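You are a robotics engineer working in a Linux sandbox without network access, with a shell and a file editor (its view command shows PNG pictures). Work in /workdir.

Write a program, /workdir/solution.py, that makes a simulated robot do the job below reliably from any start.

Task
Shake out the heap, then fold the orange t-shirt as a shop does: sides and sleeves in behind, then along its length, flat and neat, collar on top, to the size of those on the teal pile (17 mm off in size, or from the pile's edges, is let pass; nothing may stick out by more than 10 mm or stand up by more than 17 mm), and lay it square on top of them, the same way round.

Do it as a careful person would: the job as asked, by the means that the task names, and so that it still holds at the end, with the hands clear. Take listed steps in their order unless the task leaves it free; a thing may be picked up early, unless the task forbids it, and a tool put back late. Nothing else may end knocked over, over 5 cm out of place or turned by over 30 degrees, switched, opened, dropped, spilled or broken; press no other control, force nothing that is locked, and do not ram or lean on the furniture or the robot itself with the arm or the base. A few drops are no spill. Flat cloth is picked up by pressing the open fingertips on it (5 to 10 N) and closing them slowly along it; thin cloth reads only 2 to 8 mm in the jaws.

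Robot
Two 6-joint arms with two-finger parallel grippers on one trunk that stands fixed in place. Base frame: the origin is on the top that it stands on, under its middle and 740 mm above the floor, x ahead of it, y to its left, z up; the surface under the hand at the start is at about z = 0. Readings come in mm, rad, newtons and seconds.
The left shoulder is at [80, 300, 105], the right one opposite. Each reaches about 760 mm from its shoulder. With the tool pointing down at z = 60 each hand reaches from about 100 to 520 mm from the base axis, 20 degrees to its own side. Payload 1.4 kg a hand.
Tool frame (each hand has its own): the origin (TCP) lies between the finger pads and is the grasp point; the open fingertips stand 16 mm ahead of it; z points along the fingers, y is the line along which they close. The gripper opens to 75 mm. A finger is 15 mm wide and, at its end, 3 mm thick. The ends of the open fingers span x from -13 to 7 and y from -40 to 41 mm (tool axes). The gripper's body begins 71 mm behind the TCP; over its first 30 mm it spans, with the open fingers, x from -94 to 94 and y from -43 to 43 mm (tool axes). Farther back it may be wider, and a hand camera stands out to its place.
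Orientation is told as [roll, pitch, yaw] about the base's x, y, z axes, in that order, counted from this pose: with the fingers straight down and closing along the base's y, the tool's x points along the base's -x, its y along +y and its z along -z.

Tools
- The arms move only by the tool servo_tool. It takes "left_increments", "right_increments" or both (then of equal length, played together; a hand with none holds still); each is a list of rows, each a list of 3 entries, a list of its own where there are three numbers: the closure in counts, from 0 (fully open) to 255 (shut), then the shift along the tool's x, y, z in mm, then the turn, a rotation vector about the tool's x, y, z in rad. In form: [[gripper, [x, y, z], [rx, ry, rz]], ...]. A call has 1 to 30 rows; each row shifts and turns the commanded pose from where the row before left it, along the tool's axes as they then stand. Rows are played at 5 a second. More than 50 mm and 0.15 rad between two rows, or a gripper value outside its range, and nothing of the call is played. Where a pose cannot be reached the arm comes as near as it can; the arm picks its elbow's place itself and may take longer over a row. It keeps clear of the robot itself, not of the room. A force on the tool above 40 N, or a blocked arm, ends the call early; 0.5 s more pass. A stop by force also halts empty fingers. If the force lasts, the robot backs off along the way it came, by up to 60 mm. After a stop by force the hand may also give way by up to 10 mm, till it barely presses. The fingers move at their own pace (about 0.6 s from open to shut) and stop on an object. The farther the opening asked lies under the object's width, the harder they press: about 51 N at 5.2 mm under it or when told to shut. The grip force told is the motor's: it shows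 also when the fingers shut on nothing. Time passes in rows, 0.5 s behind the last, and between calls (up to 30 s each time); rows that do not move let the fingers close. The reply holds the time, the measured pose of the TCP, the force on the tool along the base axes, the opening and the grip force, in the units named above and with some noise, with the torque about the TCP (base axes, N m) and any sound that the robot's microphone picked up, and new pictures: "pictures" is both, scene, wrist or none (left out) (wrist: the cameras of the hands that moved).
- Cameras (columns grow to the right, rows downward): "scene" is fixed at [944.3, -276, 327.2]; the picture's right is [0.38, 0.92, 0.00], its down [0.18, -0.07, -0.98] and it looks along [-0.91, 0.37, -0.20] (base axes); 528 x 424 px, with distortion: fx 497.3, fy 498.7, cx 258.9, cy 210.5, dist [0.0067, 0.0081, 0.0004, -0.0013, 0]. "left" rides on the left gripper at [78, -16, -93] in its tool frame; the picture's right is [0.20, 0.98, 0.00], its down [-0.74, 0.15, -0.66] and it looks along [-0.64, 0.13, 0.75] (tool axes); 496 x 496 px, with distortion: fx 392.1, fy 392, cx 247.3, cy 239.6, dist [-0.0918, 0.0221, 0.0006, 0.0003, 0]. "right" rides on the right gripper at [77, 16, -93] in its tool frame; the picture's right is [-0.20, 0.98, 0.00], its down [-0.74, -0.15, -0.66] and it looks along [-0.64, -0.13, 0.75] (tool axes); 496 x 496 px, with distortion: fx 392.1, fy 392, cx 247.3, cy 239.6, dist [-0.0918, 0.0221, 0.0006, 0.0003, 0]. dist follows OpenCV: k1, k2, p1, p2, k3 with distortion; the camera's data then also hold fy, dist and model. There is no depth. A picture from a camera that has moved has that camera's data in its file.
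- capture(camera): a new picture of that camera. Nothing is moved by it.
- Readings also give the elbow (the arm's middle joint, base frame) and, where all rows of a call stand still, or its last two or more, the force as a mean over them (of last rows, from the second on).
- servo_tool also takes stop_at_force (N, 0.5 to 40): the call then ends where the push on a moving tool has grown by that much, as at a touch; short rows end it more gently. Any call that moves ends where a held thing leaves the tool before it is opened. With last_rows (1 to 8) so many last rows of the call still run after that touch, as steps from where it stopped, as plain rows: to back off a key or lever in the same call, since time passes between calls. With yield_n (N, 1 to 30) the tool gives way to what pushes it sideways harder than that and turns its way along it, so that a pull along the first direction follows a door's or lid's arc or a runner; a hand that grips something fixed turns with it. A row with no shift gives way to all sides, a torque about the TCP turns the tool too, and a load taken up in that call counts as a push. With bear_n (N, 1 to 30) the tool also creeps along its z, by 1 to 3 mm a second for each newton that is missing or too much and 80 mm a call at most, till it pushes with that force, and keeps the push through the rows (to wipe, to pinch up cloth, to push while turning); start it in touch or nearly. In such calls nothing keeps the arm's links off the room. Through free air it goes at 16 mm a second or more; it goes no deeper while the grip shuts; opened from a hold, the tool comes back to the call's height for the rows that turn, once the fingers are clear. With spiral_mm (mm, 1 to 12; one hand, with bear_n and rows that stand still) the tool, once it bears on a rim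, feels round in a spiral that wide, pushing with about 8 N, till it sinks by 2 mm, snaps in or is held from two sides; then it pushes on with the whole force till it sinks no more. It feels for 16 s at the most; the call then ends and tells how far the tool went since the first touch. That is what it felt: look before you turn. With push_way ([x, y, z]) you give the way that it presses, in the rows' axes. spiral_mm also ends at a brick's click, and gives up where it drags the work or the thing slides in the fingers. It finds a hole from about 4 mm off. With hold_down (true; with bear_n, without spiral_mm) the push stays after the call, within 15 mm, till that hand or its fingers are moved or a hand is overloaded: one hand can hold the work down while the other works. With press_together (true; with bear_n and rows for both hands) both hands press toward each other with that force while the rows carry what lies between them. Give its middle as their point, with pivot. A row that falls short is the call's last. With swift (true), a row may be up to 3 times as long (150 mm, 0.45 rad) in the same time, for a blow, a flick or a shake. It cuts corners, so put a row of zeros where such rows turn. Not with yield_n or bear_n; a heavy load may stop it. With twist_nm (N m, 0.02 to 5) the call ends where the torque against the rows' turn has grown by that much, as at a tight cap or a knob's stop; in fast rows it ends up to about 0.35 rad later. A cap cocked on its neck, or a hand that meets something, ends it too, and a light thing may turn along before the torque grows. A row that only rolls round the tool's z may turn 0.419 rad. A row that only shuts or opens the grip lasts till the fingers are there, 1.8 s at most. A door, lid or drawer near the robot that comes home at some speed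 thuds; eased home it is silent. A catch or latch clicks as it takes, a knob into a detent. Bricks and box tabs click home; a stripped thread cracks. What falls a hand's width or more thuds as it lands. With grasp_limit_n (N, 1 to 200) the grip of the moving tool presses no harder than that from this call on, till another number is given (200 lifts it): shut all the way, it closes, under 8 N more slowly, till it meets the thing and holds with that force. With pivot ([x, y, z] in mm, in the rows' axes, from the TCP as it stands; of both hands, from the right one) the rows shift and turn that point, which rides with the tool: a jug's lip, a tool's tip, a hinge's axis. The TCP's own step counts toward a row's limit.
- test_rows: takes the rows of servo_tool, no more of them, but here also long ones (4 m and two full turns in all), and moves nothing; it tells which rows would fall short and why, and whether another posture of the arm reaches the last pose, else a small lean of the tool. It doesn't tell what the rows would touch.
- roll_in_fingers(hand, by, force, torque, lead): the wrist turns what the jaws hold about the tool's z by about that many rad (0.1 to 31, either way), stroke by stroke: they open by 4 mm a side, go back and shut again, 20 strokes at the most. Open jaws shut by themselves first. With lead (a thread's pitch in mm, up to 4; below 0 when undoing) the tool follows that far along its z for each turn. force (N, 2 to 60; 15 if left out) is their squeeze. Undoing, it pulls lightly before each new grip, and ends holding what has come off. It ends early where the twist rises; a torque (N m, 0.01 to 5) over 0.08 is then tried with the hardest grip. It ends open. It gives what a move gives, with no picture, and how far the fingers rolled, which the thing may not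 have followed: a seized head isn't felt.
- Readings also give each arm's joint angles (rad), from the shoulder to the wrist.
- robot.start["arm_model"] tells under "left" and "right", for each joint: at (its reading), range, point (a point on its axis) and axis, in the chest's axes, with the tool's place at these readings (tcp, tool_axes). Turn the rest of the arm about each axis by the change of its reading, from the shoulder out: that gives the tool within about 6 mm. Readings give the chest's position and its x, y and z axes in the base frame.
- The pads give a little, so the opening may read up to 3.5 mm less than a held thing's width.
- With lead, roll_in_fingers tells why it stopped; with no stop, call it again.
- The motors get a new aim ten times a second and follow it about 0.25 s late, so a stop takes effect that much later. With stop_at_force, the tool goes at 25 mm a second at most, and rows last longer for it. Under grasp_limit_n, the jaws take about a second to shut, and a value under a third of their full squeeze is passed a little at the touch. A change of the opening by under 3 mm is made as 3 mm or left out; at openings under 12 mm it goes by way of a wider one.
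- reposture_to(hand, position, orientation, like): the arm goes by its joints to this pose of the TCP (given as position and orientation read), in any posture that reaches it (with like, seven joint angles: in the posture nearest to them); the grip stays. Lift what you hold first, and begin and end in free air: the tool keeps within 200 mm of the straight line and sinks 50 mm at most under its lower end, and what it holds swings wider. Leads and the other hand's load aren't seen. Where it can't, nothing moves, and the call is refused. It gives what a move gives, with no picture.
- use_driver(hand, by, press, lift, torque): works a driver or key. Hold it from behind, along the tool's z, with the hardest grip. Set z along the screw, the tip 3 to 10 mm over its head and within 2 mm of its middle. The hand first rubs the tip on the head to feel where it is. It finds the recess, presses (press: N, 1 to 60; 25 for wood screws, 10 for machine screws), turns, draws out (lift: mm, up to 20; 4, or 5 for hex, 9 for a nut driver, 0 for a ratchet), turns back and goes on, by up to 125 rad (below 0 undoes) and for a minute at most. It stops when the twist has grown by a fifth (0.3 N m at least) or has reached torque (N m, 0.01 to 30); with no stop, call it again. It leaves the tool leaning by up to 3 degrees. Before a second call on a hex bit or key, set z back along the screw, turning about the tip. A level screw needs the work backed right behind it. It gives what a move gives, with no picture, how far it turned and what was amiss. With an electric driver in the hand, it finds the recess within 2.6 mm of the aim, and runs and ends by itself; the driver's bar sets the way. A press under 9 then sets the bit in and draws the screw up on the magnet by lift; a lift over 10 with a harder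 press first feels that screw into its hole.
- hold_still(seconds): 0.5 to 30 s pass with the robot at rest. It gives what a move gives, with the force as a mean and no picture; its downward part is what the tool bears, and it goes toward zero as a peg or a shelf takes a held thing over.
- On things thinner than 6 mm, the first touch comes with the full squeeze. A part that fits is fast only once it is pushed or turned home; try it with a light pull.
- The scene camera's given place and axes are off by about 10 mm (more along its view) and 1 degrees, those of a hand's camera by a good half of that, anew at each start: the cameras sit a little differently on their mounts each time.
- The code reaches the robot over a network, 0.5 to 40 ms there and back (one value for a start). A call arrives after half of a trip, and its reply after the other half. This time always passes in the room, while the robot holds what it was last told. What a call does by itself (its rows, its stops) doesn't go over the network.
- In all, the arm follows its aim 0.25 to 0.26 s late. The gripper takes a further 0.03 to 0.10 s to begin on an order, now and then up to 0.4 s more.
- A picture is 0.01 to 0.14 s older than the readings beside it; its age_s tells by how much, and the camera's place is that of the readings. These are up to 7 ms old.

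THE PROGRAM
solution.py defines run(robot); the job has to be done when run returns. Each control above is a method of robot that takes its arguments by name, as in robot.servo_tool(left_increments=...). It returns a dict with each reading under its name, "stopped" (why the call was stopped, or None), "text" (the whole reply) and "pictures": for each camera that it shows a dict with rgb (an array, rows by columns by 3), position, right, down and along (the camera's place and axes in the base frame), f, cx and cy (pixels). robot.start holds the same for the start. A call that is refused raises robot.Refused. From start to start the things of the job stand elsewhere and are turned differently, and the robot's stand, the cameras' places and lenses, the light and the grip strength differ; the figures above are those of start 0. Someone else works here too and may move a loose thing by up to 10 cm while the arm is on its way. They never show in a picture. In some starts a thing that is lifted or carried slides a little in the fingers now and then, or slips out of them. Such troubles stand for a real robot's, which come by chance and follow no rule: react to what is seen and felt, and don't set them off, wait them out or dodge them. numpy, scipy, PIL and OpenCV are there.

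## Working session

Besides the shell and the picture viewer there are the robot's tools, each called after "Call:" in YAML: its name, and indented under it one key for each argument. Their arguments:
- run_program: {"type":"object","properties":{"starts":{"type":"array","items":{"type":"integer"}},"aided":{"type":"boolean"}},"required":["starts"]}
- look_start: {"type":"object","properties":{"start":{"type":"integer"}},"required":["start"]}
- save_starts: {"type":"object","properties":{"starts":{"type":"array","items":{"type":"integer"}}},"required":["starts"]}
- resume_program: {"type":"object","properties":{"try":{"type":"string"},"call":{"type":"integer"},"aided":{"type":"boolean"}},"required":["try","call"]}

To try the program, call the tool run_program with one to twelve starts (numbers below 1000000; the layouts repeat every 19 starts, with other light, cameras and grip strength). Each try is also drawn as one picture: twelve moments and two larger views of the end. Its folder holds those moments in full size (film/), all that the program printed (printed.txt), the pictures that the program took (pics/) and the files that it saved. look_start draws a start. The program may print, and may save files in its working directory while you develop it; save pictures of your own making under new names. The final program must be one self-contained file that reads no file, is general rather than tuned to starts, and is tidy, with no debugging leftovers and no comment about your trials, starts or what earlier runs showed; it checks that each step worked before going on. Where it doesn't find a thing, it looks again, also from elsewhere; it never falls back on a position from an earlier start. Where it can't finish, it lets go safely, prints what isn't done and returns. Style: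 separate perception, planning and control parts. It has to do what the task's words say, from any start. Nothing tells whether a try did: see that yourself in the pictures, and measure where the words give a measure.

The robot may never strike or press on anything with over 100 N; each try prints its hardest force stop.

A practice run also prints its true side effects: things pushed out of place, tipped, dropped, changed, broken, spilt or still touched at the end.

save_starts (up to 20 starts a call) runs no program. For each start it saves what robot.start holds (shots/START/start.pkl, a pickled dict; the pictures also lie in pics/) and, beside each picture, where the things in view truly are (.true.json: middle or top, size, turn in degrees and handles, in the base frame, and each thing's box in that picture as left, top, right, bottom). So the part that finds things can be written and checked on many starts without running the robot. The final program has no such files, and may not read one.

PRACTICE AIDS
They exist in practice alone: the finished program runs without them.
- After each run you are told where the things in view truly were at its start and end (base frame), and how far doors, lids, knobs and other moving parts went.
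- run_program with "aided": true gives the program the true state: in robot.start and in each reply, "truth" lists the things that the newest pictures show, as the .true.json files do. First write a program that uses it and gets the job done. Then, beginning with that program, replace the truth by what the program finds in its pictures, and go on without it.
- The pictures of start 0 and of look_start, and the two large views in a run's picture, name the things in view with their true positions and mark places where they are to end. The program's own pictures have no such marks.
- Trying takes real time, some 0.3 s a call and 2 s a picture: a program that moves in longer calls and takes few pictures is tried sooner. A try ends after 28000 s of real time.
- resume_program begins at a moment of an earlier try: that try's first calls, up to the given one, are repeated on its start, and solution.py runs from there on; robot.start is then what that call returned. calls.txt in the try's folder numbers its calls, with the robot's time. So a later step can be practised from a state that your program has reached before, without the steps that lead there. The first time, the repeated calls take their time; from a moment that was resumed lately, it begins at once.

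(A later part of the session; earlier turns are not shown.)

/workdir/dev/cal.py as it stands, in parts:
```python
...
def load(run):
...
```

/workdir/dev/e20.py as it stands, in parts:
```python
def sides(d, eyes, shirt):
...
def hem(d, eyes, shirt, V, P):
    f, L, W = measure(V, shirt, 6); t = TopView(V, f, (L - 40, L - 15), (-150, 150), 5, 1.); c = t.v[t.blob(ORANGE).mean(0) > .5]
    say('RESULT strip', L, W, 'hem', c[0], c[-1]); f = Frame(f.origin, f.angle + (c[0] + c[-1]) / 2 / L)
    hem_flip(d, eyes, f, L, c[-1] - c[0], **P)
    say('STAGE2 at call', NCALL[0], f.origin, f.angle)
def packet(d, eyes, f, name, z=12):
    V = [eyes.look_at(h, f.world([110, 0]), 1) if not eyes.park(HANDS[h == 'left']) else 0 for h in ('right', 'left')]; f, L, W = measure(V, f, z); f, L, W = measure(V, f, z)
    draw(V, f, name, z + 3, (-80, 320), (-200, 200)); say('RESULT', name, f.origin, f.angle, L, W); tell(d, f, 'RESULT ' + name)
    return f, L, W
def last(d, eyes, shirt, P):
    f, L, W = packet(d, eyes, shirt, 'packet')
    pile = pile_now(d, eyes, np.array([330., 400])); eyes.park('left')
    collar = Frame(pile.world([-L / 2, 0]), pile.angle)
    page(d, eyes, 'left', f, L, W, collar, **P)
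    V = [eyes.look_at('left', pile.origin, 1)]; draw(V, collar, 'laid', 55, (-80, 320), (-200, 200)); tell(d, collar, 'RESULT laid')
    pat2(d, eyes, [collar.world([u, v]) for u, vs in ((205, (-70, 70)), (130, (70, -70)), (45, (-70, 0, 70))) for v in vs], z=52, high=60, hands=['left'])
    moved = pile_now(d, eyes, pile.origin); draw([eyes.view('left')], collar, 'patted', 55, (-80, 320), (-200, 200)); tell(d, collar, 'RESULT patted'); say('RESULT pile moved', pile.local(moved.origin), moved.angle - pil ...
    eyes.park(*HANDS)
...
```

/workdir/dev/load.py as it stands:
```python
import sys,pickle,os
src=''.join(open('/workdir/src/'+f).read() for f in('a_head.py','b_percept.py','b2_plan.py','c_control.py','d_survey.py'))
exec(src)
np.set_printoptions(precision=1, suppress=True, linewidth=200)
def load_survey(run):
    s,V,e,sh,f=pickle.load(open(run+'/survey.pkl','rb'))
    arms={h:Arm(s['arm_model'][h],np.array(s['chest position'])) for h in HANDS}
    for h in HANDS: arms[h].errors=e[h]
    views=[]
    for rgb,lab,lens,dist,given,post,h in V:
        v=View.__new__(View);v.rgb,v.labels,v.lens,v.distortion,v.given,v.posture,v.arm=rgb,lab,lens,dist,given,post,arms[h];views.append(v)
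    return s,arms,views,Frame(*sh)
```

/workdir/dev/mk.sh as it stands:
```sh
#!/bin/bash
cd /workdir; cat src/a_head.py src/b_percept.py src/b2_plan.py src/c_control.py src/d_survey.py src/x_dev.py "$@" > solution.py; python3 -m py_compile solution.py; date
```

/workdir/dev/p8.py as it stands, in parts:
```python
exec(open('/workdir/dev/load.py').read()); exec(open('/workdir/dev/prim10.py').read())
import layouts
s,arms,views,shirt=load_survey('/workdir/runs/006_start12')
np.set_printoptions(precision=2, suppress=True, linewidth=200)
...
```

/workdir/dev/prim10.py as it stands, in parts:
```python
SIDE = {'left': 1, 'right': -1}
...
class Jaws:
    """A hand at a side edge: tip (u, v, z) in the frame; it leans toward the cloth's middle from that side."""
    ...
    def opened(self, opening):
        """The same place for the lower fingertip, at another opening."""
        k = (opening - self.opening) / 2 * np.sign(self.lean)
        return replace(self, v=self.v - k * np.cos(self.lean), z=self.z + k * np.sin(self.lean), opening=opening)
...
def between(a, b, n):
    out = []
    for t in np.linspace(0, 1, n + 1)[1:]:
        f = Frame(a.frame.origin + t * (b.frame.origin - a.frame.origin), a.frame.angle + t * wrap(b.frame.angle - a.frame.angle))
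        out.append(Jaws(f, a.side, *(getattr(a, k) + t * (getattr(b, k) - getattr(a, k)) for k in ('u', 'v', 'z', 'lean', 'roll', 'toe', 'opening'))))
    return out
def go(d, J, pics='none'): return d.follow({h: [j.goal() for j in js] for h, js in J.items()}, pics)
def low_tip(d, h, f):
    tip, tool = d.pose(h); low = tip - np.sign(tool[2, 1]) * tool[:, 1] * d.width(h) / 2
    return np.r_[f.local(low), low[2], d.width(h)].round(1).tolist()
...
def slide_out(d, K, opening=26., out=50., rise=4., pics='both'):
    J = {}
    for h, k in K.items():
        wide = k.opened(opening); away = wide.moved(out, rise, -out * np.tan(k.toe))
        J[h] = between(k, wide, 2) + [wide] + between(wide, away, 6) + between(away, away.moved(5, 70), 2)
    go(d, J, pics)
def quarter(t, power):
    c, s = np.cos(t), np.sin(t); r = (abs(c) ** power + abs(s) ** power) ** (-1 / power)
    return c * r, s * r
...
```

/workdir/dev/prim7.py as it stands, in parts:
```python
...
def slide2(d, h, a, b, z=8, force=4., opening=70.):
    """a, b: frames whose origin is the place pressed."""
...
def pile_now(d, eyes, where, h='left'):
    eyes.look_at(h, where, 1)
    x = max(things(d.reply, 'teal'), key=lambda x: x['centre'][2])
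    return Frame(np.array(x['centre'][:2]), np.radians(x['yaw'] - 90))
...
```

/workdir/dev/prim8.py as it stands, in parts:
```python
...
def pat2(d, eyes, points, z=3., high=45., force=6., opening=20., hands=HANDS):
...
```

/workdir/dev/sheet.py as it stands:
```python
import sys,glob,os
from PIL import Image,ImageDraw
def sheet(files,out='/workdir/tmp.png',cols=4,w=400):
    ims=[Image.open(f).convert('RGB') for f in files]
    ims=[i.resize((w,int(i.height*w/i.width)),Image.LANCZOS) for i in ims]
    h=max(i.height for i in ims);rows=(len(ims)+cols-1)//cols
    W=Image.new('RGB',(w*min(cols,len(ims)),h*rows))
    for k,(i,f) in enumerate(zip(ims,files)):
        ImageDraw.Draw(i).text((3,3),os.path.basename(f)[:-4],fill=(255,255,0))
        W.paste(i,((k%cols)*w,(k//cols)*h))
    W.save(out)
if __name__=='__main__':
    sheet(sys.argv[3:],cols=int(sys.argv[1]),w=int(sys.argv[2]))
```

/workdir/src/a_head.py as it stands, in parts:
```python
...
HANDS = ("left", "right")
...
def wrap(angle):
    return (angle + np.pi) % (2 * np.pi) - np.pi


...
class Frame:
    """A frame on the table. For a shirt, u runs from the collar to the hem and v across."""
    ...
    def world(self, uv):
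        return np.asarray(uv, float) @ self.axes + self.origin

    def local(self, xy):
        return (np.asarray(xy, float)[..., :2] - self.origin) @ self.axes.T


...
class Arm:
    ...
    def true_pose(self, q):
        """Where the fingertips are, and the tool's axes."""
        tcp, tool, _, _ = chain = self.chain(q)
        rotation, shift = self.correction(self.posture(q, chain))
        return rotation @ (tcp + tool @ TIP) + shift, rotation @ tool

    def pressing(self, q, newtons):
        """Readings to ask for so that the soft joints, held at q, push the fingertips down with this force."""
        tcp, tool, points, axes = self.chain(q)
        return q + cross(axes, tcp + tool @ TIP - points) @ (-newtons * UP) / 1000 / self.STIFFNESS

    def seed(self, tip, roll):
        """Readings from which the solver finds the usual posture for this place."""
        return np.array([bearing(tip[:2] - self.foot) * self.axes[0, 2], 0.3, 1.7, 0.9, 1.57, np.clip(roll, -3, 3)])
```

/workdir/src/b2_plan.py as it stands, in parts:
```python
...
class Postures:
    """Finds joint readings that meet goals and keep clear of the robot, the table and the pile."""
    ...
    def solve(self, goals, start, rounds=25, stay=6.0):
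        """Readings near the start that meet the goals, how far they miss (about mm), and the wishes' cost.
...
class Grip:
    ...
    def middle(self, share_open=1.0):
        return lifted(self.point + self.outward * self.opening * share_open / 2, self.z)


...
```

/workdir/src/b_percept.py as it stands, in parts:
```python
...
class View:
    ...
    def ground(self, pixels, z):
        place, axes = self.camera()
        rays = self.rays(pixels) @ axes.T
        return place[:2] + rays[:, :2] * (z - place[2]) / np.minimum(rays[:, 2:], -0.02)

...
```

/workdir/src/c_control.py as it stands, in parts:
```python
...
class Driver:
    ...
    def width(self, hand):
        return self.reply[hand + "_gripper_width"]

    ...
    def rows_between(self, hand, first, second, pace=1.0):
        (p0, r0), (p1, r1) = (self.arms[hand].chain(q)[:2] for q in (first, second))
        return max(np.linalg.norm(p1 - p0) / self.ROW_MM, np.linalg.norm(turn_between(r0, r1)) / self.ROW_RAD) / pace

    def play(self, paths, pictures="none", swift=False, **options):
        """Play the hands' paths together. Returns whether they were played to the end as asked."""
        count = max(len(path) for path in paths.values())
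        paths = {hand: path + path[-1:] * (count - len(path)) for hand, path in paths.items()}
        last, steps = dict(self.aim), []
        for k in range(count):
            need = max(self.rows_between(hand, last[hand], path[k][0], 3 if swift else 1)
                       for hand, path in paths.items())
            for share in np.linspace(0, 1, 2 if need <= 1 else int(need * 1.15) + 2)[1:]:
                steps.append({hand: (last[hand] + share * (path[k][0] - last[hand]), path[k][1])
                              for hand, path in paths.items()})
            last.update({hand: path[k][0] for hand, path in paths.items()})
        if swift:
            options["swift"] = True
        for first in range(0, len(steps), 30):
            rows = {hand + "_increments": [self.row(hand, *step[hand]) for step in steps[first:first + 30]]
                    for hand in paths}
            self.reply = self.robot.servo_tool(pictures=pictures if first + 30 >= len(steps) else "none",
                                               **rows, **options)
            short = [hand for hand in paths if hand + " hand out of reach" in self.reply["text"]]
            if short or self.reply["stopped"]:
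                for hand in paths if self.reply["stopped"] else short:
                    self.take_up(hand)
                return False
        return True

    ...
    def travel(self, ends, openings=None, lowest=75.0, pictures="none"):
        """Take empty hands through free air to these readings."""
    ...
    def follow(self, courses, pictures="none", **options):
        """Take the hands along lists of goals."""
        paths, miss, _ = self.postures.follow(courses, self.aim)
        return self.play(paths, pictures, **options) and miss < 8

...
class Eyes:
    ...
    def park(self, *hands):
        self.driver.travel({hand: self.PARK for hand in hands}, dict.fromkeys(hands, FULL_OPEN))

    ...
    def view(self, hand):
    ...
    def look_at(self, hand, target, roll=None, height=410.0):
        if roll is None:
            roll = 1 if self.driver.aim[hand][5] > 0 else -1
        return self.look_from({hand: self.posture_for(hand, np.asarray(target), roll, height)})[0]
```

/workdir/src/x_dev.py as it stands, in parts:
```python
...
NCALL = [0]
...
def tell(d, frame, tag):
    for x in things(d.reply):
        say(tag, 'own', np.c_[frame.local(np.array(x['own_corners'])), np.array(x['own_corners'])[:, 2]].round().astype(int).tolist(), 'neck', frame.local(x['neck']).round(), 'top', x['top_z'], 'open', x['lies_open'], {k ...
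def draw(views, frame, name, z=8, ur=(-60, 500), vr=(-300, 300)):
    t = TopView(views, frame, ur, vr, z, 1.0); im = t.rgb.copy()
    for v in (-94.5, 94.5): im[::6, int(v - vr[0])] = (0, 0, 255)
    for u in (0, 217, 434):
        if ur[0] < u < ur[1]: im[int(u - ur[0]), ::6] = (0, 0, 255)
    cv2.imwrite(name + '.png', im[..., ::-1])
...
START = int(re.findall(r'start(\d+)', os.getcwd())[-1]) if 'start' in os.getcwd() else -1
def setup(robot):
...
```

View /workdir/tmp.png

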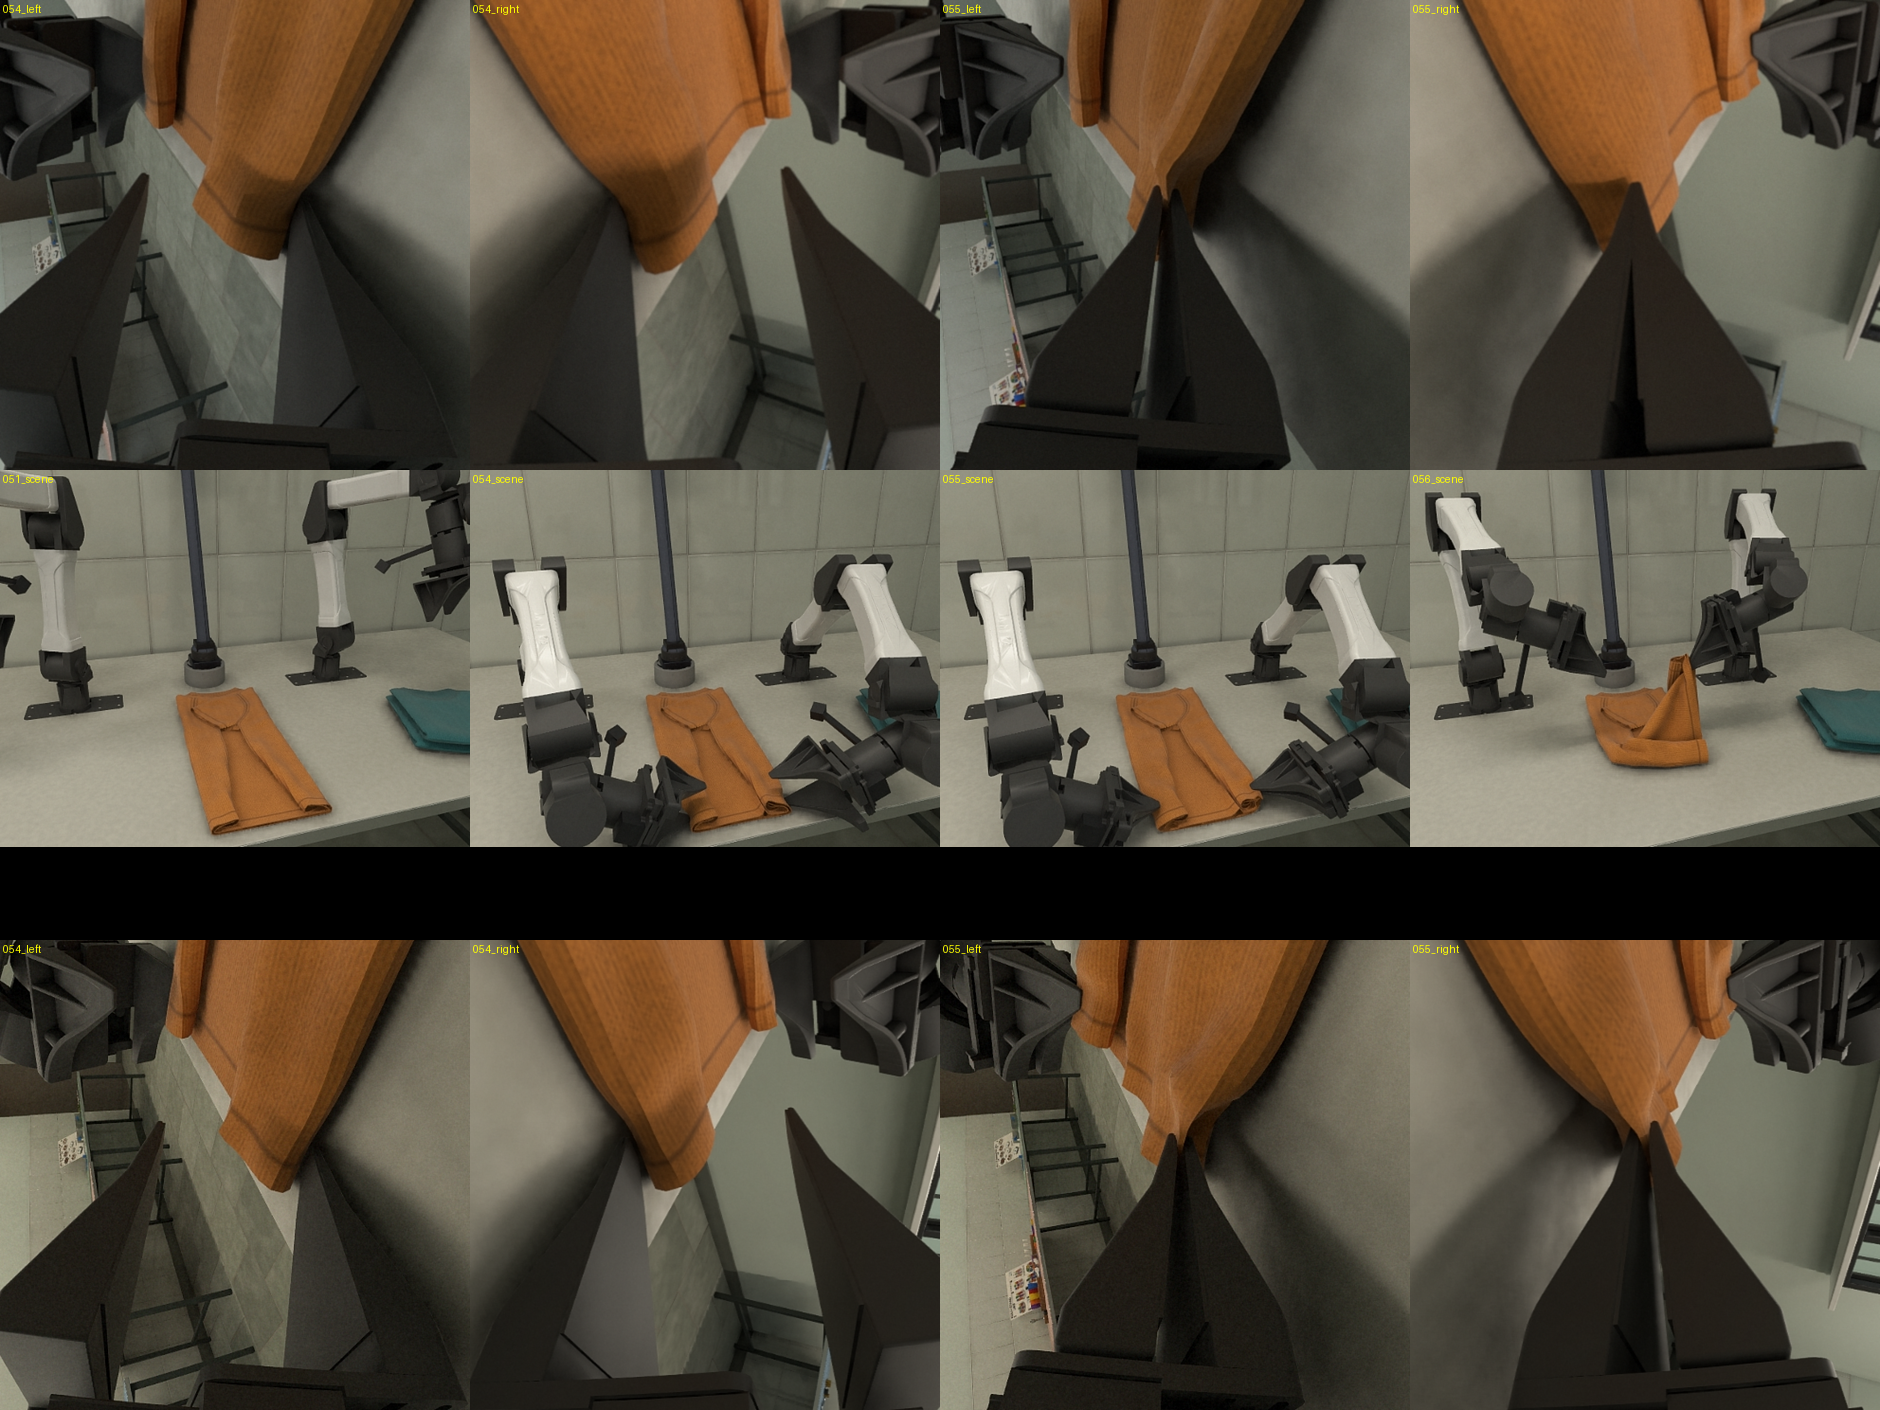

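```bash
cd /workdir && python3 dev/sheet.py 4 470 runs/027_start{2,5,12,17}/m2.png runs/027_start{2,5,12,17}/packet.png
```

```text
(no output)
```

View /workdir/tmp.png

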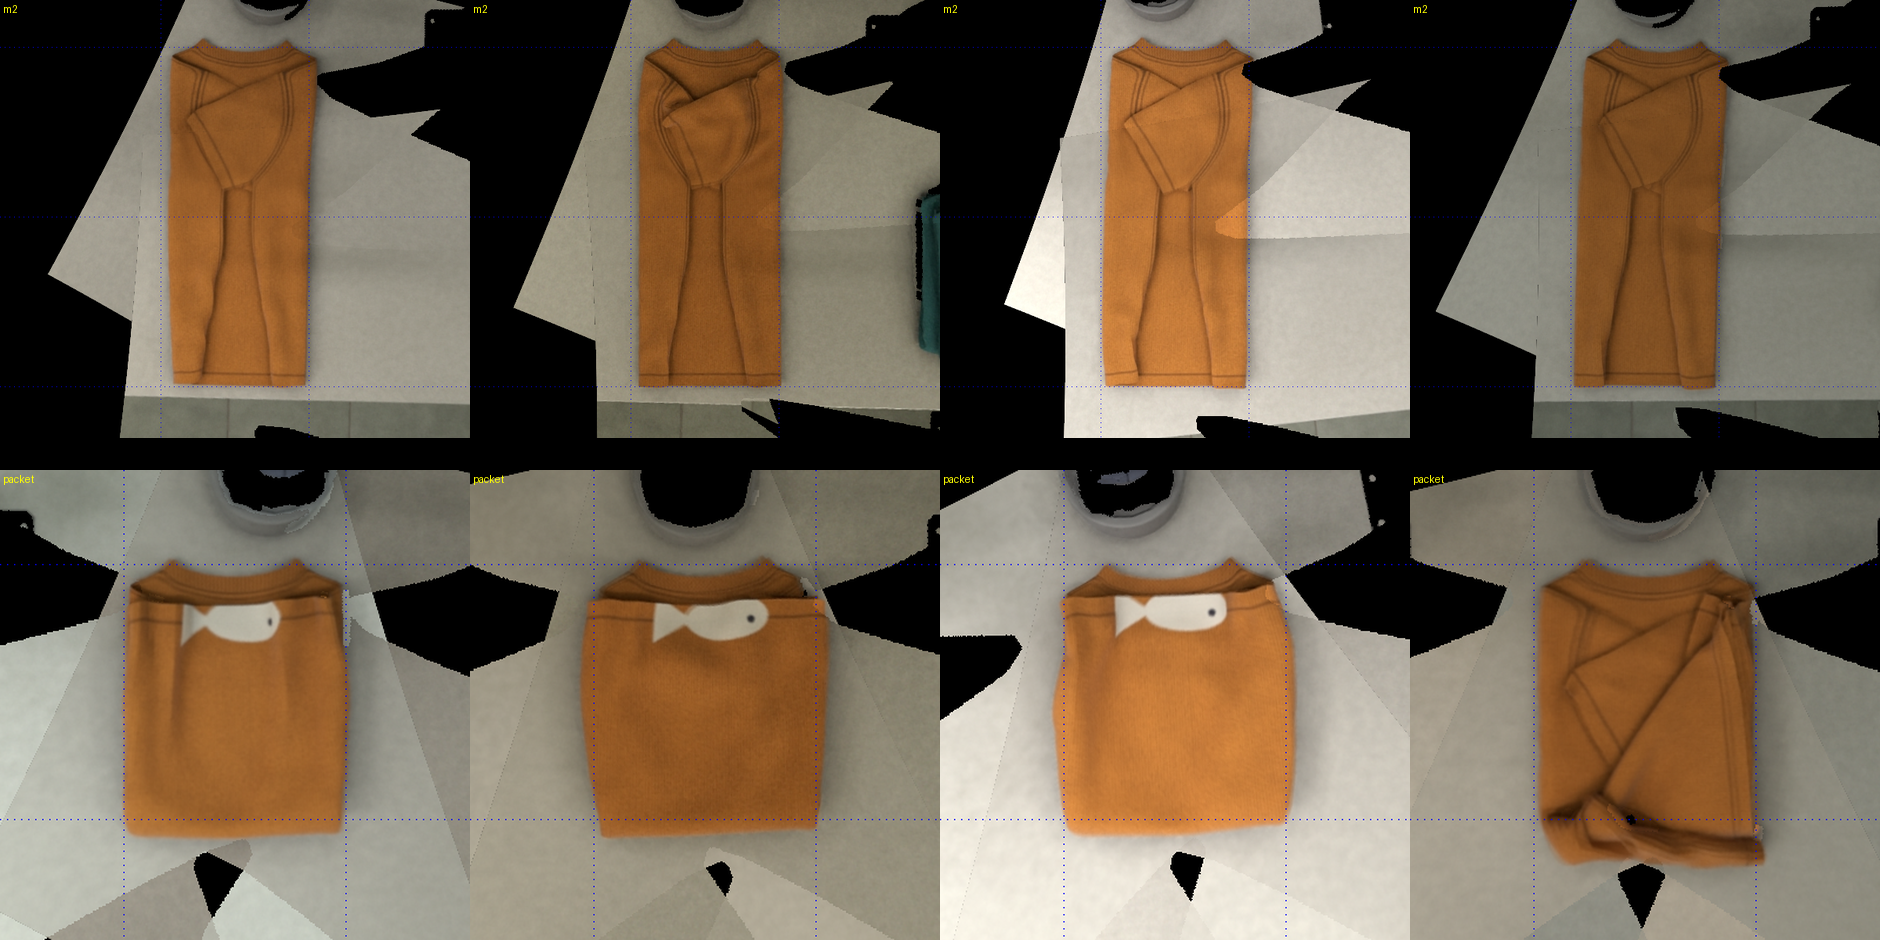

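```bash
cd /workdir && python3 - <<'EOF'
s=open('src/c_control.py').read()
old=s[s.index("        last, steps = dict(self.aim), []\n"):s.index("        if swift:\n")]
new='''        last, steps = {hand: self.aim[hand] for hand in paths}, []
        for k in range(count):
            for parts in itertools.count(1):
                cuts = {hand: np.linspace(last[hand], path[k][0], parts + 1) for hand, path in paths.items()}
                if all(self.rows_between(hand, *pair, 3 if swift else 1) <= 1
                       for hand, cut in cuts.items() for pair in zip(cut, cut[1:])):
                    break
            steps += [{hand: (cuts[hand][part + 1], path[k][1]) for hand, path in paths.items()} for part in range(parts)]
            last = {hand: path[k][0] for hand, path in paths.items()}
'''
open('src/c_control.py','w').write(s.replace(old,new))
EOF
cat > dev/prim11.py <<'EOF'
def scoop(d, E, depth=18., opening=54., force=.5, hold=2., gap=12., bite=18., advance=0., lean=1., pics='both'):
    """E: shut jaws with their tip at the edge, on the ground."""
    P = d.postures; at = lambda e, s, k, w=opening: e.moved(-s, k, s * np.tan(e.toe)).opened(w)
    seeds = {h: np.r_[P.arms[h].seed(e.goal().tip, .3)[:4], .8, .3 - e.roll * .7] for h, e in E.items()}
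    q, miss, cost = P.solve({h: at(e, -gap - 10, 70).goal() for h, e in E.items()}, {**d.aim, **seeds}, stay=1., rounds=40); say('scoop', miss, cost)
    d.travel({h: q[h] for h in E}, dict.fromkeys(E, opening), lowest=90)
    go(d, {h: [at(e, -gap, k) for k in (45, 25, 10, 2)] for h, e in E.items()})
    paths, miss, _ = P.follow({h: [at(e, s, 0).goal() for s in np.r_[-gap, np.linspace(-gap, depth, 8), depth]] for h, e in E.items()}, d.aim)
    d.play({h: [(d.arms[h].pressing(x, force), w) for x, w in paths[h]] for h in E}, pics); say('   low', [(low_tip(d, h, e.frame), round(e.u), round(e.v)) for h, e in E.items()])
    paths, miss, _ = P.follow({h: [at(e, depth + advance * t, 0, opening * (1 - t)).goal() for t in np.r_[np.linspace(0, 1, 8), 1]] for h, e in E.items()}, d.aim)
    d.play({h: [(d.arms[h].pressing(x, hold), w) for x, w in paths[h]] for h in E}, pics); say('   shut', [low_tip(d, h, e.frame) for h, e in E.items()])
    shut = {h: at(e, depth + advance, 3, 0) for h, e in E.items()}
    taut = {h: replace(k.moved(depth + advance - bite, 20), lean=max(lean, k.lean)) for h, k in shut.items()}
    go(d, {h: between(shut[h], taut[h], 4) for h in E}, pics); say('RESULT widths', [d.width(h) for h in E])
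    return taut
def hem_flip(d, eyes, f, L, W, uc=30., to=20., H=150., zend=30., lean=1.2, lean1=.6, toe1=-.3, power=2., rollby=.95, out=dict(out=35, rise=25), **how):
    K = scoop(d, {h: Jaws(f, s, L - uc, W / 2, 1., lean) for h, s in SIDE.items()}, **how); tell(d, f, 'hem scooped')
    a, b = L - uc, to + uc; J = {h: [] for h in HANDS}
    for t in np.linspace(0, np.pi, 29)[1:]:
        c, s = quarter(t, power); share = (1 - c) / 2
        for h, k in K.items():
            z0 = k.z if t < np.pi / 2 else zend
            J[h].append(replace(k, u=a + (b - a) * share, z=z0 + (H - z0) * s, lean=np.interp(t, [0, 1.57, 3.14], [k.lean, 1.2, lean1]), roll=min(t / rollby, 3.), toe=toe1 * max(0, t / 1.57 - 1)))
    go(d, {h: j[:14] for h, j in J.items()}, 'both'); tell(d, f, 'hem up')
    go(d, {h: j[14:22] for h, j in J.items()}, 'both')
    go(d, {h: j[22:] for h, j in J.items()}, 'both'); tell(d, f, 'hem down')
    say('   end', [low_tip(d, h, f) for h in HANDS]); slide_out(d, {h: j[-1] for h, j in J.items()}, **out); eyes.park(*HANDS)
def best_jaws(P, h, base):
    best = np.inf, None
    for toe in (-.6, -.3, 0, .3, .6, .8):
        for lean in (.6, .8, 1., 1.2, 1.4):
            k = replace(base, toe=toe, lean=lean); q = {h: np.r_[P.arms[h].seed(k.goal().tip, .3)[:4], .8, .3]}; total = 6 * abs(toe) + 10 * abs(lean - 1.15)
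            for j in (k, k.moved(0, 70)):
                q, miss, cost = P.solve({h: j.goal()}, q, stay=1., rounds=40); total += 5 * miss + cost
            if total < best[0]: best = total, k
    say('jaws', h, round(best[0]), best[1].toe, best[1].lean)
    return best[1]
def carry(d, eyes, f, L, W, pile, uc=.48, lean=.95, zroll=165., zcarry=135., zend=22., out={}, **how):
    """f: u from the neck points, face down, collar away; pile: its middle."""
    u = L * uc; g = Frame(f.world([u, 0]), wrap(f.angle - np.pi))
    end = {h: best_jaws(d.postures, h, Jaws(pile, s, u - L / 2, W / 2 - how.get('bite', 18), 42 + zend, 1.)) for h, s in SIDE.items()}
    K = scoop(d, {h: Jaws(g, s, 0, W / 2, 1., lean, np.pi, -.5 * end[h].toe) for h, s in SIDE.items()}, **how); tell(d, f, 'scooped')
    up = {h: replace(k, z=100.) for h, k in K.items()}
    mid = {h: replace(k, z=zroll, roll=np.pi / 2, lean=1.25, toe=0., u=0.) for h, k in K.items()}
    rolled = {h: replace(k, z=zcarry, roll=0., lean=1.1, toe=.5 * end[h].toe) for h, k in mid.items()}
    over = {h: replace(end[h], z=zcarry) for h in HANDS}; last = K
    for name, to, n in (('up', up, 6), ('mid', mid, 12), ('rolled', rolled, 12), ('over', over, 20), ('down', end, 9)):
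        go(d, {h: between(last[h], to[h], n) + [to[h]] for h in HANDS}, 'both'); last = to; tell(d, pile if name in ('over', 'down') else f, name)
    say('   end', [low_tip(d, h, pile) for h in HANDS], 'want', u - L / 2, end['left'].v); slide_out(d, end, **out); eyes.park(*HANDS)
EOF
cat > dev/e21.py <<'EOF'
exec(open('/workdir/dev/e20.py').read().split('def last')[0].replace('du=-15', 'du=DU[0]'))
DU = [-15]
def turn_it(d, eyes, shirt):
    f, L, W = packet(d, eyes, shirt, 'packet'); eyes.park(*HANDS)
    for h, s in SIDE.items():
        pat2(d, eyes, [f.world([u, s * (W / 2 - 16)]) for u in (200, 130, 55)], z=12, high=55, hands=[h]); eyes.park(h)
    goal = Frame(np.array([320., 0]), f.angle + wrap(np.pi + .1 - f.angle - .5) + .5)
    slide2(d, 'right', Frame(f.world([L / 2, 0]), f.angle), goal); eyes.park('right')
    say('STAGE3 at call', NCALL[0])
def last(d, eyes, P):
    pile = pile_now(d, eyes, np.array([330., 400]))
    f, L, W = packet(d, eyes, Frame(np.array([430., 0]), np.pi), 'turned')
    collar = Frame(pile.world([-114.5, 0]), pile.angle)
    carry(d, eyes, f, L, W, pile, **P)
    V = [eyes.look_at('left', pile.origin, 1)]; draw(V, collar, 'laid', 55, (-80, 320), (-200, 200)); tell(d, collar, 'RESULT laid')
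    pat2(d, eyes, [collar.world([u, v]) for u, vs in ((205, (-70, 70)), (115, (70, -70)), (45, (-70, 0, 70))) for v in vs], z=52, high=60, hands=['left'])
    moved = pile_now(d, eyes, pile.origin); draw([eyes.view('left')], collar, 'patted', 55, (-80, 320), (-200, 200)); tell(d, collar, 'RESULT patted'); say('RESULT pile moved', pile.local(moved.origin), moved.angle - pile.angle)
    eyes.park(*HANDS)
def run(robot):
    d, eyes, shirt = setup(robot)
    P = {2: dict(du=-15, hem=dict(lean=.95, H=85, power=3., bite=20), carry=dict(lean=.95)),
         5: dict(du=-25, hem=dict(lean=.7, depth=14, H=85, power=3., bite=22), carry=dict(lean=.7, depth=14)),
         13: dict(du=-25, hem=dict(lean=1.2, depth=22, H=150, bite=24), carry=dict(lean=1.2, depth=22)),
         17: dict(du=-30, hem=dict(lean=.45, depth=10, H=110, power=2.5, bite=22), carry=dict(lean=.45, depth=10))}[START]
    DU[0] = P['du']
    if robot.start['clock'] == 0:
        shirt, V = sides(d, eyes, shirt); hem(d, eyes, shirt, V, P['hem']); turn_it(d, eyes, shirt)
    last(d, eyes, P['carry'])
EOF
python3 - <<'EOF'
s=open('/workdir/dev/e21.py').read().split('\n',1)[1]
open('/workdir/dev/e21.py','w').write(open('/workdir/dev/e20.py').read().split('def last')[0].replace('du=-15', 'du=DU[0]')+s)
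EOF
dev/mk.sh dev/prim2.py dev/prim3.py dev/prim6.py dev/prim7.py dev/prim8.py dev/prim10.py dev/prim11.py dev/e21.py
cat > dev/p9.py <<'EOF'
exec(open('/workdir/dev/load.py').read()); exec(open('/workdir/dev/prim10.py').read()); exec(open('/workdir/dev/prim11.py').read())
import layouts
say=print
s,arms,views,shirt=load_survey('/workdir/runs/006_start12')
np.set_printoptions(precision=2, suppress=True, linewidth=200)
P=Postures(arms)
for k in (2,4,9,13):
    p=layouts.L[k][1]; pile=Frame(np.array(p['centre'][:2]),np.radians(p['yaw']-90)); g=Frame(np.array([320.,0]),0.)
    end={h:best_jaws(P,h,Jaws(pile,s,0,72,64,1.)) for h,s in SIDE.items()}
    K={h:Jaws(g,s,0,72,10,.95,np.pi,-.5*end[h].toe) for h,s in SIDE.items()}
    up = {h: replace(k, z=100.) for h, k in K.items()}
    mid = {h: replace(k, z=165, roll=np.pi / 2, lean=1.25, toe=0., u=0.) for h, k in K.items()}
    rolled = {h: replace(k, z=135, roll=0., lean=1.1, toe=.5 * end[h].toe) for h, k in mid.items()}
    over = {h: replace(end[h], z=135) for h in HANDS}; last = K
    q={h: np.r_[P.arms[h].seed(e.goal().tip, .3)[:4], .8, .3 - e.roll * .7] for h, e in K.items()}
    q,miss,cost=P.solve({h:K[h].goal() for h in HANDS},q,stay=1.,rounds=40)
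    for name, to, n in (('K',K,1),('up', up, 1), ('mid', mid, 2), ('rolled', rolled, 2), ('over', over, 4), ('down', end, 1)):
        for js in zip(*(between(last[h],to[h],n) for h in HANDS)):
            c={h:j.goal() for h,j in zip(HANDS,js)}; q,miss,cost=P.solve(c,q)
            dev=[np.degrees(np.arccos(np.clip(arms[h].true_pose(q[h])[1]@a_@w,-1,1))) for h in HANDS for a_,w,_ in c[h].wishes]
            print(k,name,'%.1f'%miss,np.round(dev),q['left'],q['right'])
        last=to
EOF
cd dev; time python3 p9.py
```

```text
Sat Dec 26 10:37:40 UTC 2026
jaws left 10 0.8 0.6
jaws right 1 0 1.2
2 K 0.3 [38. 11. 25.  6.] [ 0.57 -0.11  2.86 -0.51  1.02 -1.96] [ 0.74 -0.17  2.95 -0.62  1.34 -1.96]
2 up 0.2 [38. 11. 20.  7.] [ 0.54 -0.48  2.67 -0.    0.98 -1.96] [ 0.63 -0.56  2.76 -0.08  1.14 -1.96]
2 mid 0.0 [5. 1. 2. 1.] [ 0.33 -0.13  2.12  0.77  0.53 -1.91] [ 0.39 -0.35  2.36  0.4   0.64 -1.59]
2 mid 0.0 [3. 1. 1. 1.] [ 0.29 -0.18  2.12  0.54  0.45 -0.88] [ 0.29 -0.24  2.19  0.45  0.44 -0.83]
2 rolled 0.0 [4. 1. 1. 0.] [ 0.29 -0.19  2.21  0.31  0.61  0.04] [ 0.27 -0.07  2.09  0.53  0.48 -0.19]
2 rolled 0.0 [3. 1. 2. 0.] [ 0.27 -0.28  2.45  0.01  0.77  0.91] [0.23 0.06 2.08 0.57 0.51 0.45]
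2 over 0.0 [3. 0. 3. 1.] [-0.12 -0.38  2.42  0.38  0.66  0.49] [0.53 0.1  2.12 0.04 0.69 0.98]
2 over 0.0 [4. 1. 1. 0.] [-0.51 -0.22  2.2   0.81  0.58 -0.12] [ 0.78  0.26  2.   -0.24  0.95  1.28]
2 over 0.0 [3. 1. 0. 0.] [-0.78  0.06  1.88  1.14  0.59 -0.63] [ 0.96  0.5   1.7  -0.29  1.18  1.43]
2 over 0.0 [2. 1. 1. 0.] [-0.97  0.35  1.51  1.37  0.6  -0.98] [ 1.09  0.82  1.2  -0.17  1.36  1.52]
2 down 0.0 [1. 0. 0. 0.] [-0.96  0.45  1.66  1.17  0.63 -1.01] [ 1.09  0.92  1.29 -0.35  1.35  1.52]
jaws left 36 0.8 0.6
jaws right 1 0 1.2
4 K 0.3 [38. 11. 25.  6.] [ 0.57 -0.11  2.86 -0.51  1.02 -1.96] [ 0.74 -0.17  2.95 -0.62  1.34 -1.96]
4 up 0.2 [38. 11. 20.  7.] [ 0.54 -0.48  2.67 -0.    0.98 -1.96] [ 0.63 -0.56  2.76 -0.08  1.14 -1.96]
4 mid 0.0 [5. 1. 2. 1.] [ 0.33 -0.13  2.12  0.77  0.53 -1.91] [ 0.39 -0.35  2.36  0.4   0.64 -1.59]
4 mid 0.0 [3. 1. 1. 1.] [ 0.29 -0.18  2.12  0.54  0.45 -0.88] [ 0.29 -0.24  2.19  0.45  0.44 -0.83]
4 rolled 0.0 [4. 1. 1. 0.] [ 0.29 -0.19  2.21  0.31  0.61  0.04] [ 0.27 -0.07  2.09  0.53  0.48 -0.19]
4 rolled 0.0 [3. 1. 2. 0.] [ 0.27 -0.28  2.45  0.01  0.77  0.91] [0.23 0.06 2.08 0.57 0.51 0.45]
4 over 0.0 [3. 0. 4. 1.] [-0.21 -0.43  2.42  0.52  0.6   0.34] [ 0.61  0.05  2.19 -0.05  0.76  1.08]
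4 over 0.0 [4. 1. 1. 0.] [-0.71 -0.14  2.11  1.19  0.56 -0.56] [ 0.93  0.23  2.05 -0.32  1.12  1.39]
4 over 0.1 [10.  4.  1.  0.] [-1.06  0.12  1.83  1.44  0.6  -1.07] [ 1.16  0.53  1.67 -0.32  1.41  1.54]
4 over 0.6 [23. 12. 27.  5.] [-1.33  0.34  1.6   1.44  0.48 -1.29] [1.17 1.22 0.53 0.05 1.05 1.68]
4 down 1.6 [ 9.  6. 33. 13.] [-1.25  0.54  1.54  1.44  0.65 -1.41] [1.15 1.55 0.17 0.1  0.91 1.82]
jaws left 5 0.6 1.0
jaws right 4 0.6 1.2
9 K 0.3 [33. 10. 33. 10.] [ 0.56 -0.07  2.9  -0.64  1.01 -1.96] [ 0.57 -0.12  2.95 -0.64  1.02 -1.96]
9 up 0.3 [34. 10. 33. 10.] [ 0.56 -0.49  2.69 -0.02  1.   -1.96] [ 0.56 -0.53  2.72 -0.02  1.01 -1.96]
9 mid 0.0 [4. 1. 4. 1.] [ 0.34 -0.18  2.18  0.68  0.54 -1.83] [ 0.35 -0.21  2.21  0.66  0.55 -1.82]
9 mid 0.0 [2. 1. 2. 1.] [ 0.29 -0.19  2.13  0.52  0.44 -0.87] [ 0.3  -0.22  2.16  0.5   0.46 -0.87]
9 rolled 0.0 [4. 1. 4. 1.] [ 0.28 -0.15  2.17  0.37  0.57 -0.01] [ 0.29 -0.19  2.21  0.35  0.58 -0.01]
9 rolled 0.0 [3. 1. 3. 1.] [ 0.25 -0.19  2.36  0.13  0.68  0.81] [ 0.26 -0.23  2.4   0.11  0.69  0.82]
9 over 0.0 [1. 0. 2. 0.] [-0.2  -0.53  2.53  0.43  0.59  0.57] [ 0.6  -0.04  2.31 -0.24  0.91  1.08]
9 over 0.8 [9. 7. 0. 0.] [-0.81 -0.58  2.46  0.93  0.54  0.11] [ 0.83  0.25  2.04 -0.37  1.06  1.19]
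9 over 0.1 [2. 1. 1. 0.] [-1.25 -0.08  2.15  1.38  0.53 -0.67] [ 0.98  0.58  1.59 -0.32  1.13  1.23]
9 over 0.0 [1. 0. 4. 1.] [-1.51  0.14  1.93  1.37  0.5  -0.73] [ 1.09  1.03  0.85 -0.1   1.2   1.26]
9 down 0.0 [1. 0. 0. 0.] [-1.5   0.28  2.07  1.13  0.51 -0.76] [ 1.07  1.15  0.86 -0.19  1.12  1.24]
jaws left 10 0.8 0.6
jaws right 1 0 1.2
13 K 0.3 [38. 11. 25.  6.] [ 0.57 -0.11  2.86 -0.51  1.02 -1.96] [ 0.74 -0.17  2.95 -0.62  1.34 -1.96]
13 up 0.2 [38. 11. 20.  7.] [ 0.54 -0.48  2.67 -0.    0.98 -1.96] [ 0.63 -0.56  2.76 -0.08  1.14 -1.96]
13 mid 0.0 [5. 1. 2. 1.] [ 0.33 -0.13  2.12  0.77  0.53 -1.91] [ 0.39 -0.35  2.36  0.4   0.64 -1.59]
13 mid 0.0 [3. 1. 1. 1.] [ 0.29 -0.18  2.12  0.54  0.45 -0.88] [ 0.29 -0.24  2.19  0.45  0.44 -0.83]
13 rolled 0.0 [4. 1. 1. 0.] [ 0.29 -0.19  2.21  0.31  0.61  0.04] [ 0.27 -0.07  2.09  0.53  0.48 -0.19]
13 rolled 0.0 [3. 1. 2. 0.] [ 0.27 -0.28  2.45  0.01  0.77  0.91] [0.23 0.06 2.08 0.57 0.51 0.45]
13 over 0.0 [2. 0. 3. 1.] [-0.08 -0.45  2.46  0.37  0.69  0.54] [0.52 0.06 2.16 0.06 0.67 0.96]
13 over 0.0 [3. 0. 1. 0.] [-0.48 -0.36  2.3   0.8   0.59 -0.05] [ 0.77  0.17  2.11 -0.25  0.93  1.27]
13 over 0.0 [2. 1. 1. 0.] [-0.8  -0.12  2.06  1.15  0.6  -0.63] [ 0.97  0.37  1.9  -0.35  1.16  1.42]
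13 over 0.0 [1. 1. 0. 0.] [-1.03  0.14  1.78  1.36  0.62 -1.03] [ 1.12  0.62  1.55 -0.3   1.35  1.52]
13 down 0.0 [1. 0. 0. 0.] [-1.02  0.23  1.95  1.12  0.64 -1.05] [ 1.12  0.74  1.64 -0.51  1.35  1.52]
real	0m2.860s
user	0m2.906s
sys	0m0.088s
```

```bash
cd /workdir && cat > dev/p10.py <<'EOF'
exec(open('/workdir/dev/load.py').read()); exec(open('/workdir/dev/prim10.py').read())
s,arms,views,shirt=load_survey('/workdir/runs/006_start12')
np.set_printoptions(precision=2, suppress=True, linewidth=200)
P=Postures(arms)
for x in (200,230,260,300,360,420):
  for lean in (.45,.7,.95,1.2):
    out=''
    for toe in (0,-.3,-.6):
        k=Jaws(Frame(np.array([x,0.]),0.),1,0,100,1,lean,np.pi,toe).opened(54); h='left'; g=k.goal()
        q,miss,cost=P.solve({h:g},{h: np.r_[P.arms[h].seed(g.tip, .3)[:4], .8, -1.9]},stay=1.,rounds=40)
        dev=[np.degrees(np.arccos(np.clip(arms[h].true_pose(q[h])[1]@a_@w,-1,1))) for a_,w,_ in g.wishes]
        out+=f' | {miss:.1f} {np.round(dev)} J6 {q[h][5]:.2f}'
    print(x,lean,out)
EOF
cd dev; python3 p10.py
```

```text
200 0.45  | 0.0 [3. 1.] J6 -1.96 | 0.1 [16.  5.] J6 -1.96 | 0.2 [29.  8.] J6 -1.96
200 0.7  | 0.2 [4. 5.] J6 -1.96 | 0.2 [18.  6.] J6 -1.96 | 0.2 [34.  8.] J6 -1.96
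200 0.95  | 0.7 [ 9. 18.] J6 -1.96 | 0.7 [13. 18.] J6 -1.96 | 0.8 [29. 19.] J6 -1.96
200 1.2  | 0.9 [ 9. 26.] J6 -1.96 | 0.9 [12. 26.] J6 -1.96 | 0.9 [28. 26.] J6 -1.96
230 0.45  | 0.1 [8. 3.] J6 -1.96 | 0.2 [21.  7.] J6 -1.96 | 0.2 [34. 10.] J6 -1.96
230 0.7  | 0.1 [11.  3.] J6 -1.96 | 0.2 [24.  7.] J6 -1.96 | 0.2 [38.  9.] J6 -1.96
230 0.95  | 0.7 [ 3. 13.] J6 -1.96 | 0.5 [20. 13.] J6 -1.96 | 0.4 [37. 13.] J6 -1.96
230 1.2  | 0.5 [11. 20.] J6 -1.96 | 0.5 [21. 20.] J6 -1.96 | 0.5 [37. 20.] J6 -1.96
260 0.45  | 0.1 [14.  5.] J6 -1.96 | 0.2 [26.  9.] J6 -1.96 | 0.3 [38. 12.] J6 -1.96
260 0.7  | 0.1 [15.  5.] J6 -1.96 | 0.2 [29.  9.] J6 -1.96 | 0.3 [43. 12.] J6 -1.96
260 0.95  | 0.2 [13.  8.] J6 -1.96 | 0.2 [28. 10.] J6 -1.96 | 0.3 [44. 11.] J6 -1.96
260 1.2  | 0.5 [11. 18.] J6 -1.96 | 0.5 [23. 19.] J6 -1.96 | 0.5 [38. 19.] J6 -1.96
300 0.45  | 0.2 [19.  9.] J6 -1.96 | 0.2 [30. 13.] J6 -1.96 | 0.3 [43. 16.] J6 -1.96
300 0.7  | 0.2 [21.  8.] J6 -1.96 | 0.2 [34. 12.] J6 -1.96 | 0.3 [47. 14.] J6 -1.96
300 0.95  | 0.2 [18.  8.] J6 -1.96 | 0.2 [33. 10.] J6 -1.96 | 0.3 [48. 12.] J6 -1.96
300 1.2  | 0.5 [ 9. 14.] J6 -1.96 | 0.7 [24. 16.] J6 -1.96 | 0.6 [39. 17.] J6 -1.96
360 0.45  | 0.3 [25. 15.] J6 -1.96 | 0.3 [35. 18.] J6 -1.96 | 0.4 [47. 21.] J6 -1.96
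360 0.7  | 0.2 [27. 13.] J6 -1.96 | 0.3 [39. 16.] J6 -1.96 | 0.3 [52. 18.] J6 -1.96
360 0.95  | 0.2 [25. 10.] J6 -1.96 | 0.2 [38. 13.] J6 -1.96 | 0.3 [52. 15.] J6 -1.96
360 1.2  | 0.3 [17.  8.] J6 -1.96 | 0.4 [30. 10.] J6 -1.96 | 0.6 [45. 13.] J6 -1.96
420 0.45  | 0.3 [28. 20.] J6 -1.96 | 0.4 [39. 23.] J6 -1.96 | 0.5 [51. 25.] J6 -1.96
420 0.7  | 0.3 [30. 17.] J6 -1.96 | 0.3 [42. 19.] J6 -1.96 | 0.4 [56. 22.] J6 -1.96
420 0.95  | 0.2 [27. 12.] J6 -1.96 | 0.2 [41. 15.] J6 -1.96 | 0.3 [55. 17.] J6 -1.96
420 1.2  | 0.4 [18.  9.] J6 -1.96 | 0.4 [32. 12.] J6 -1.96 | 0.6 [46. 14.] J6 -1.96
```

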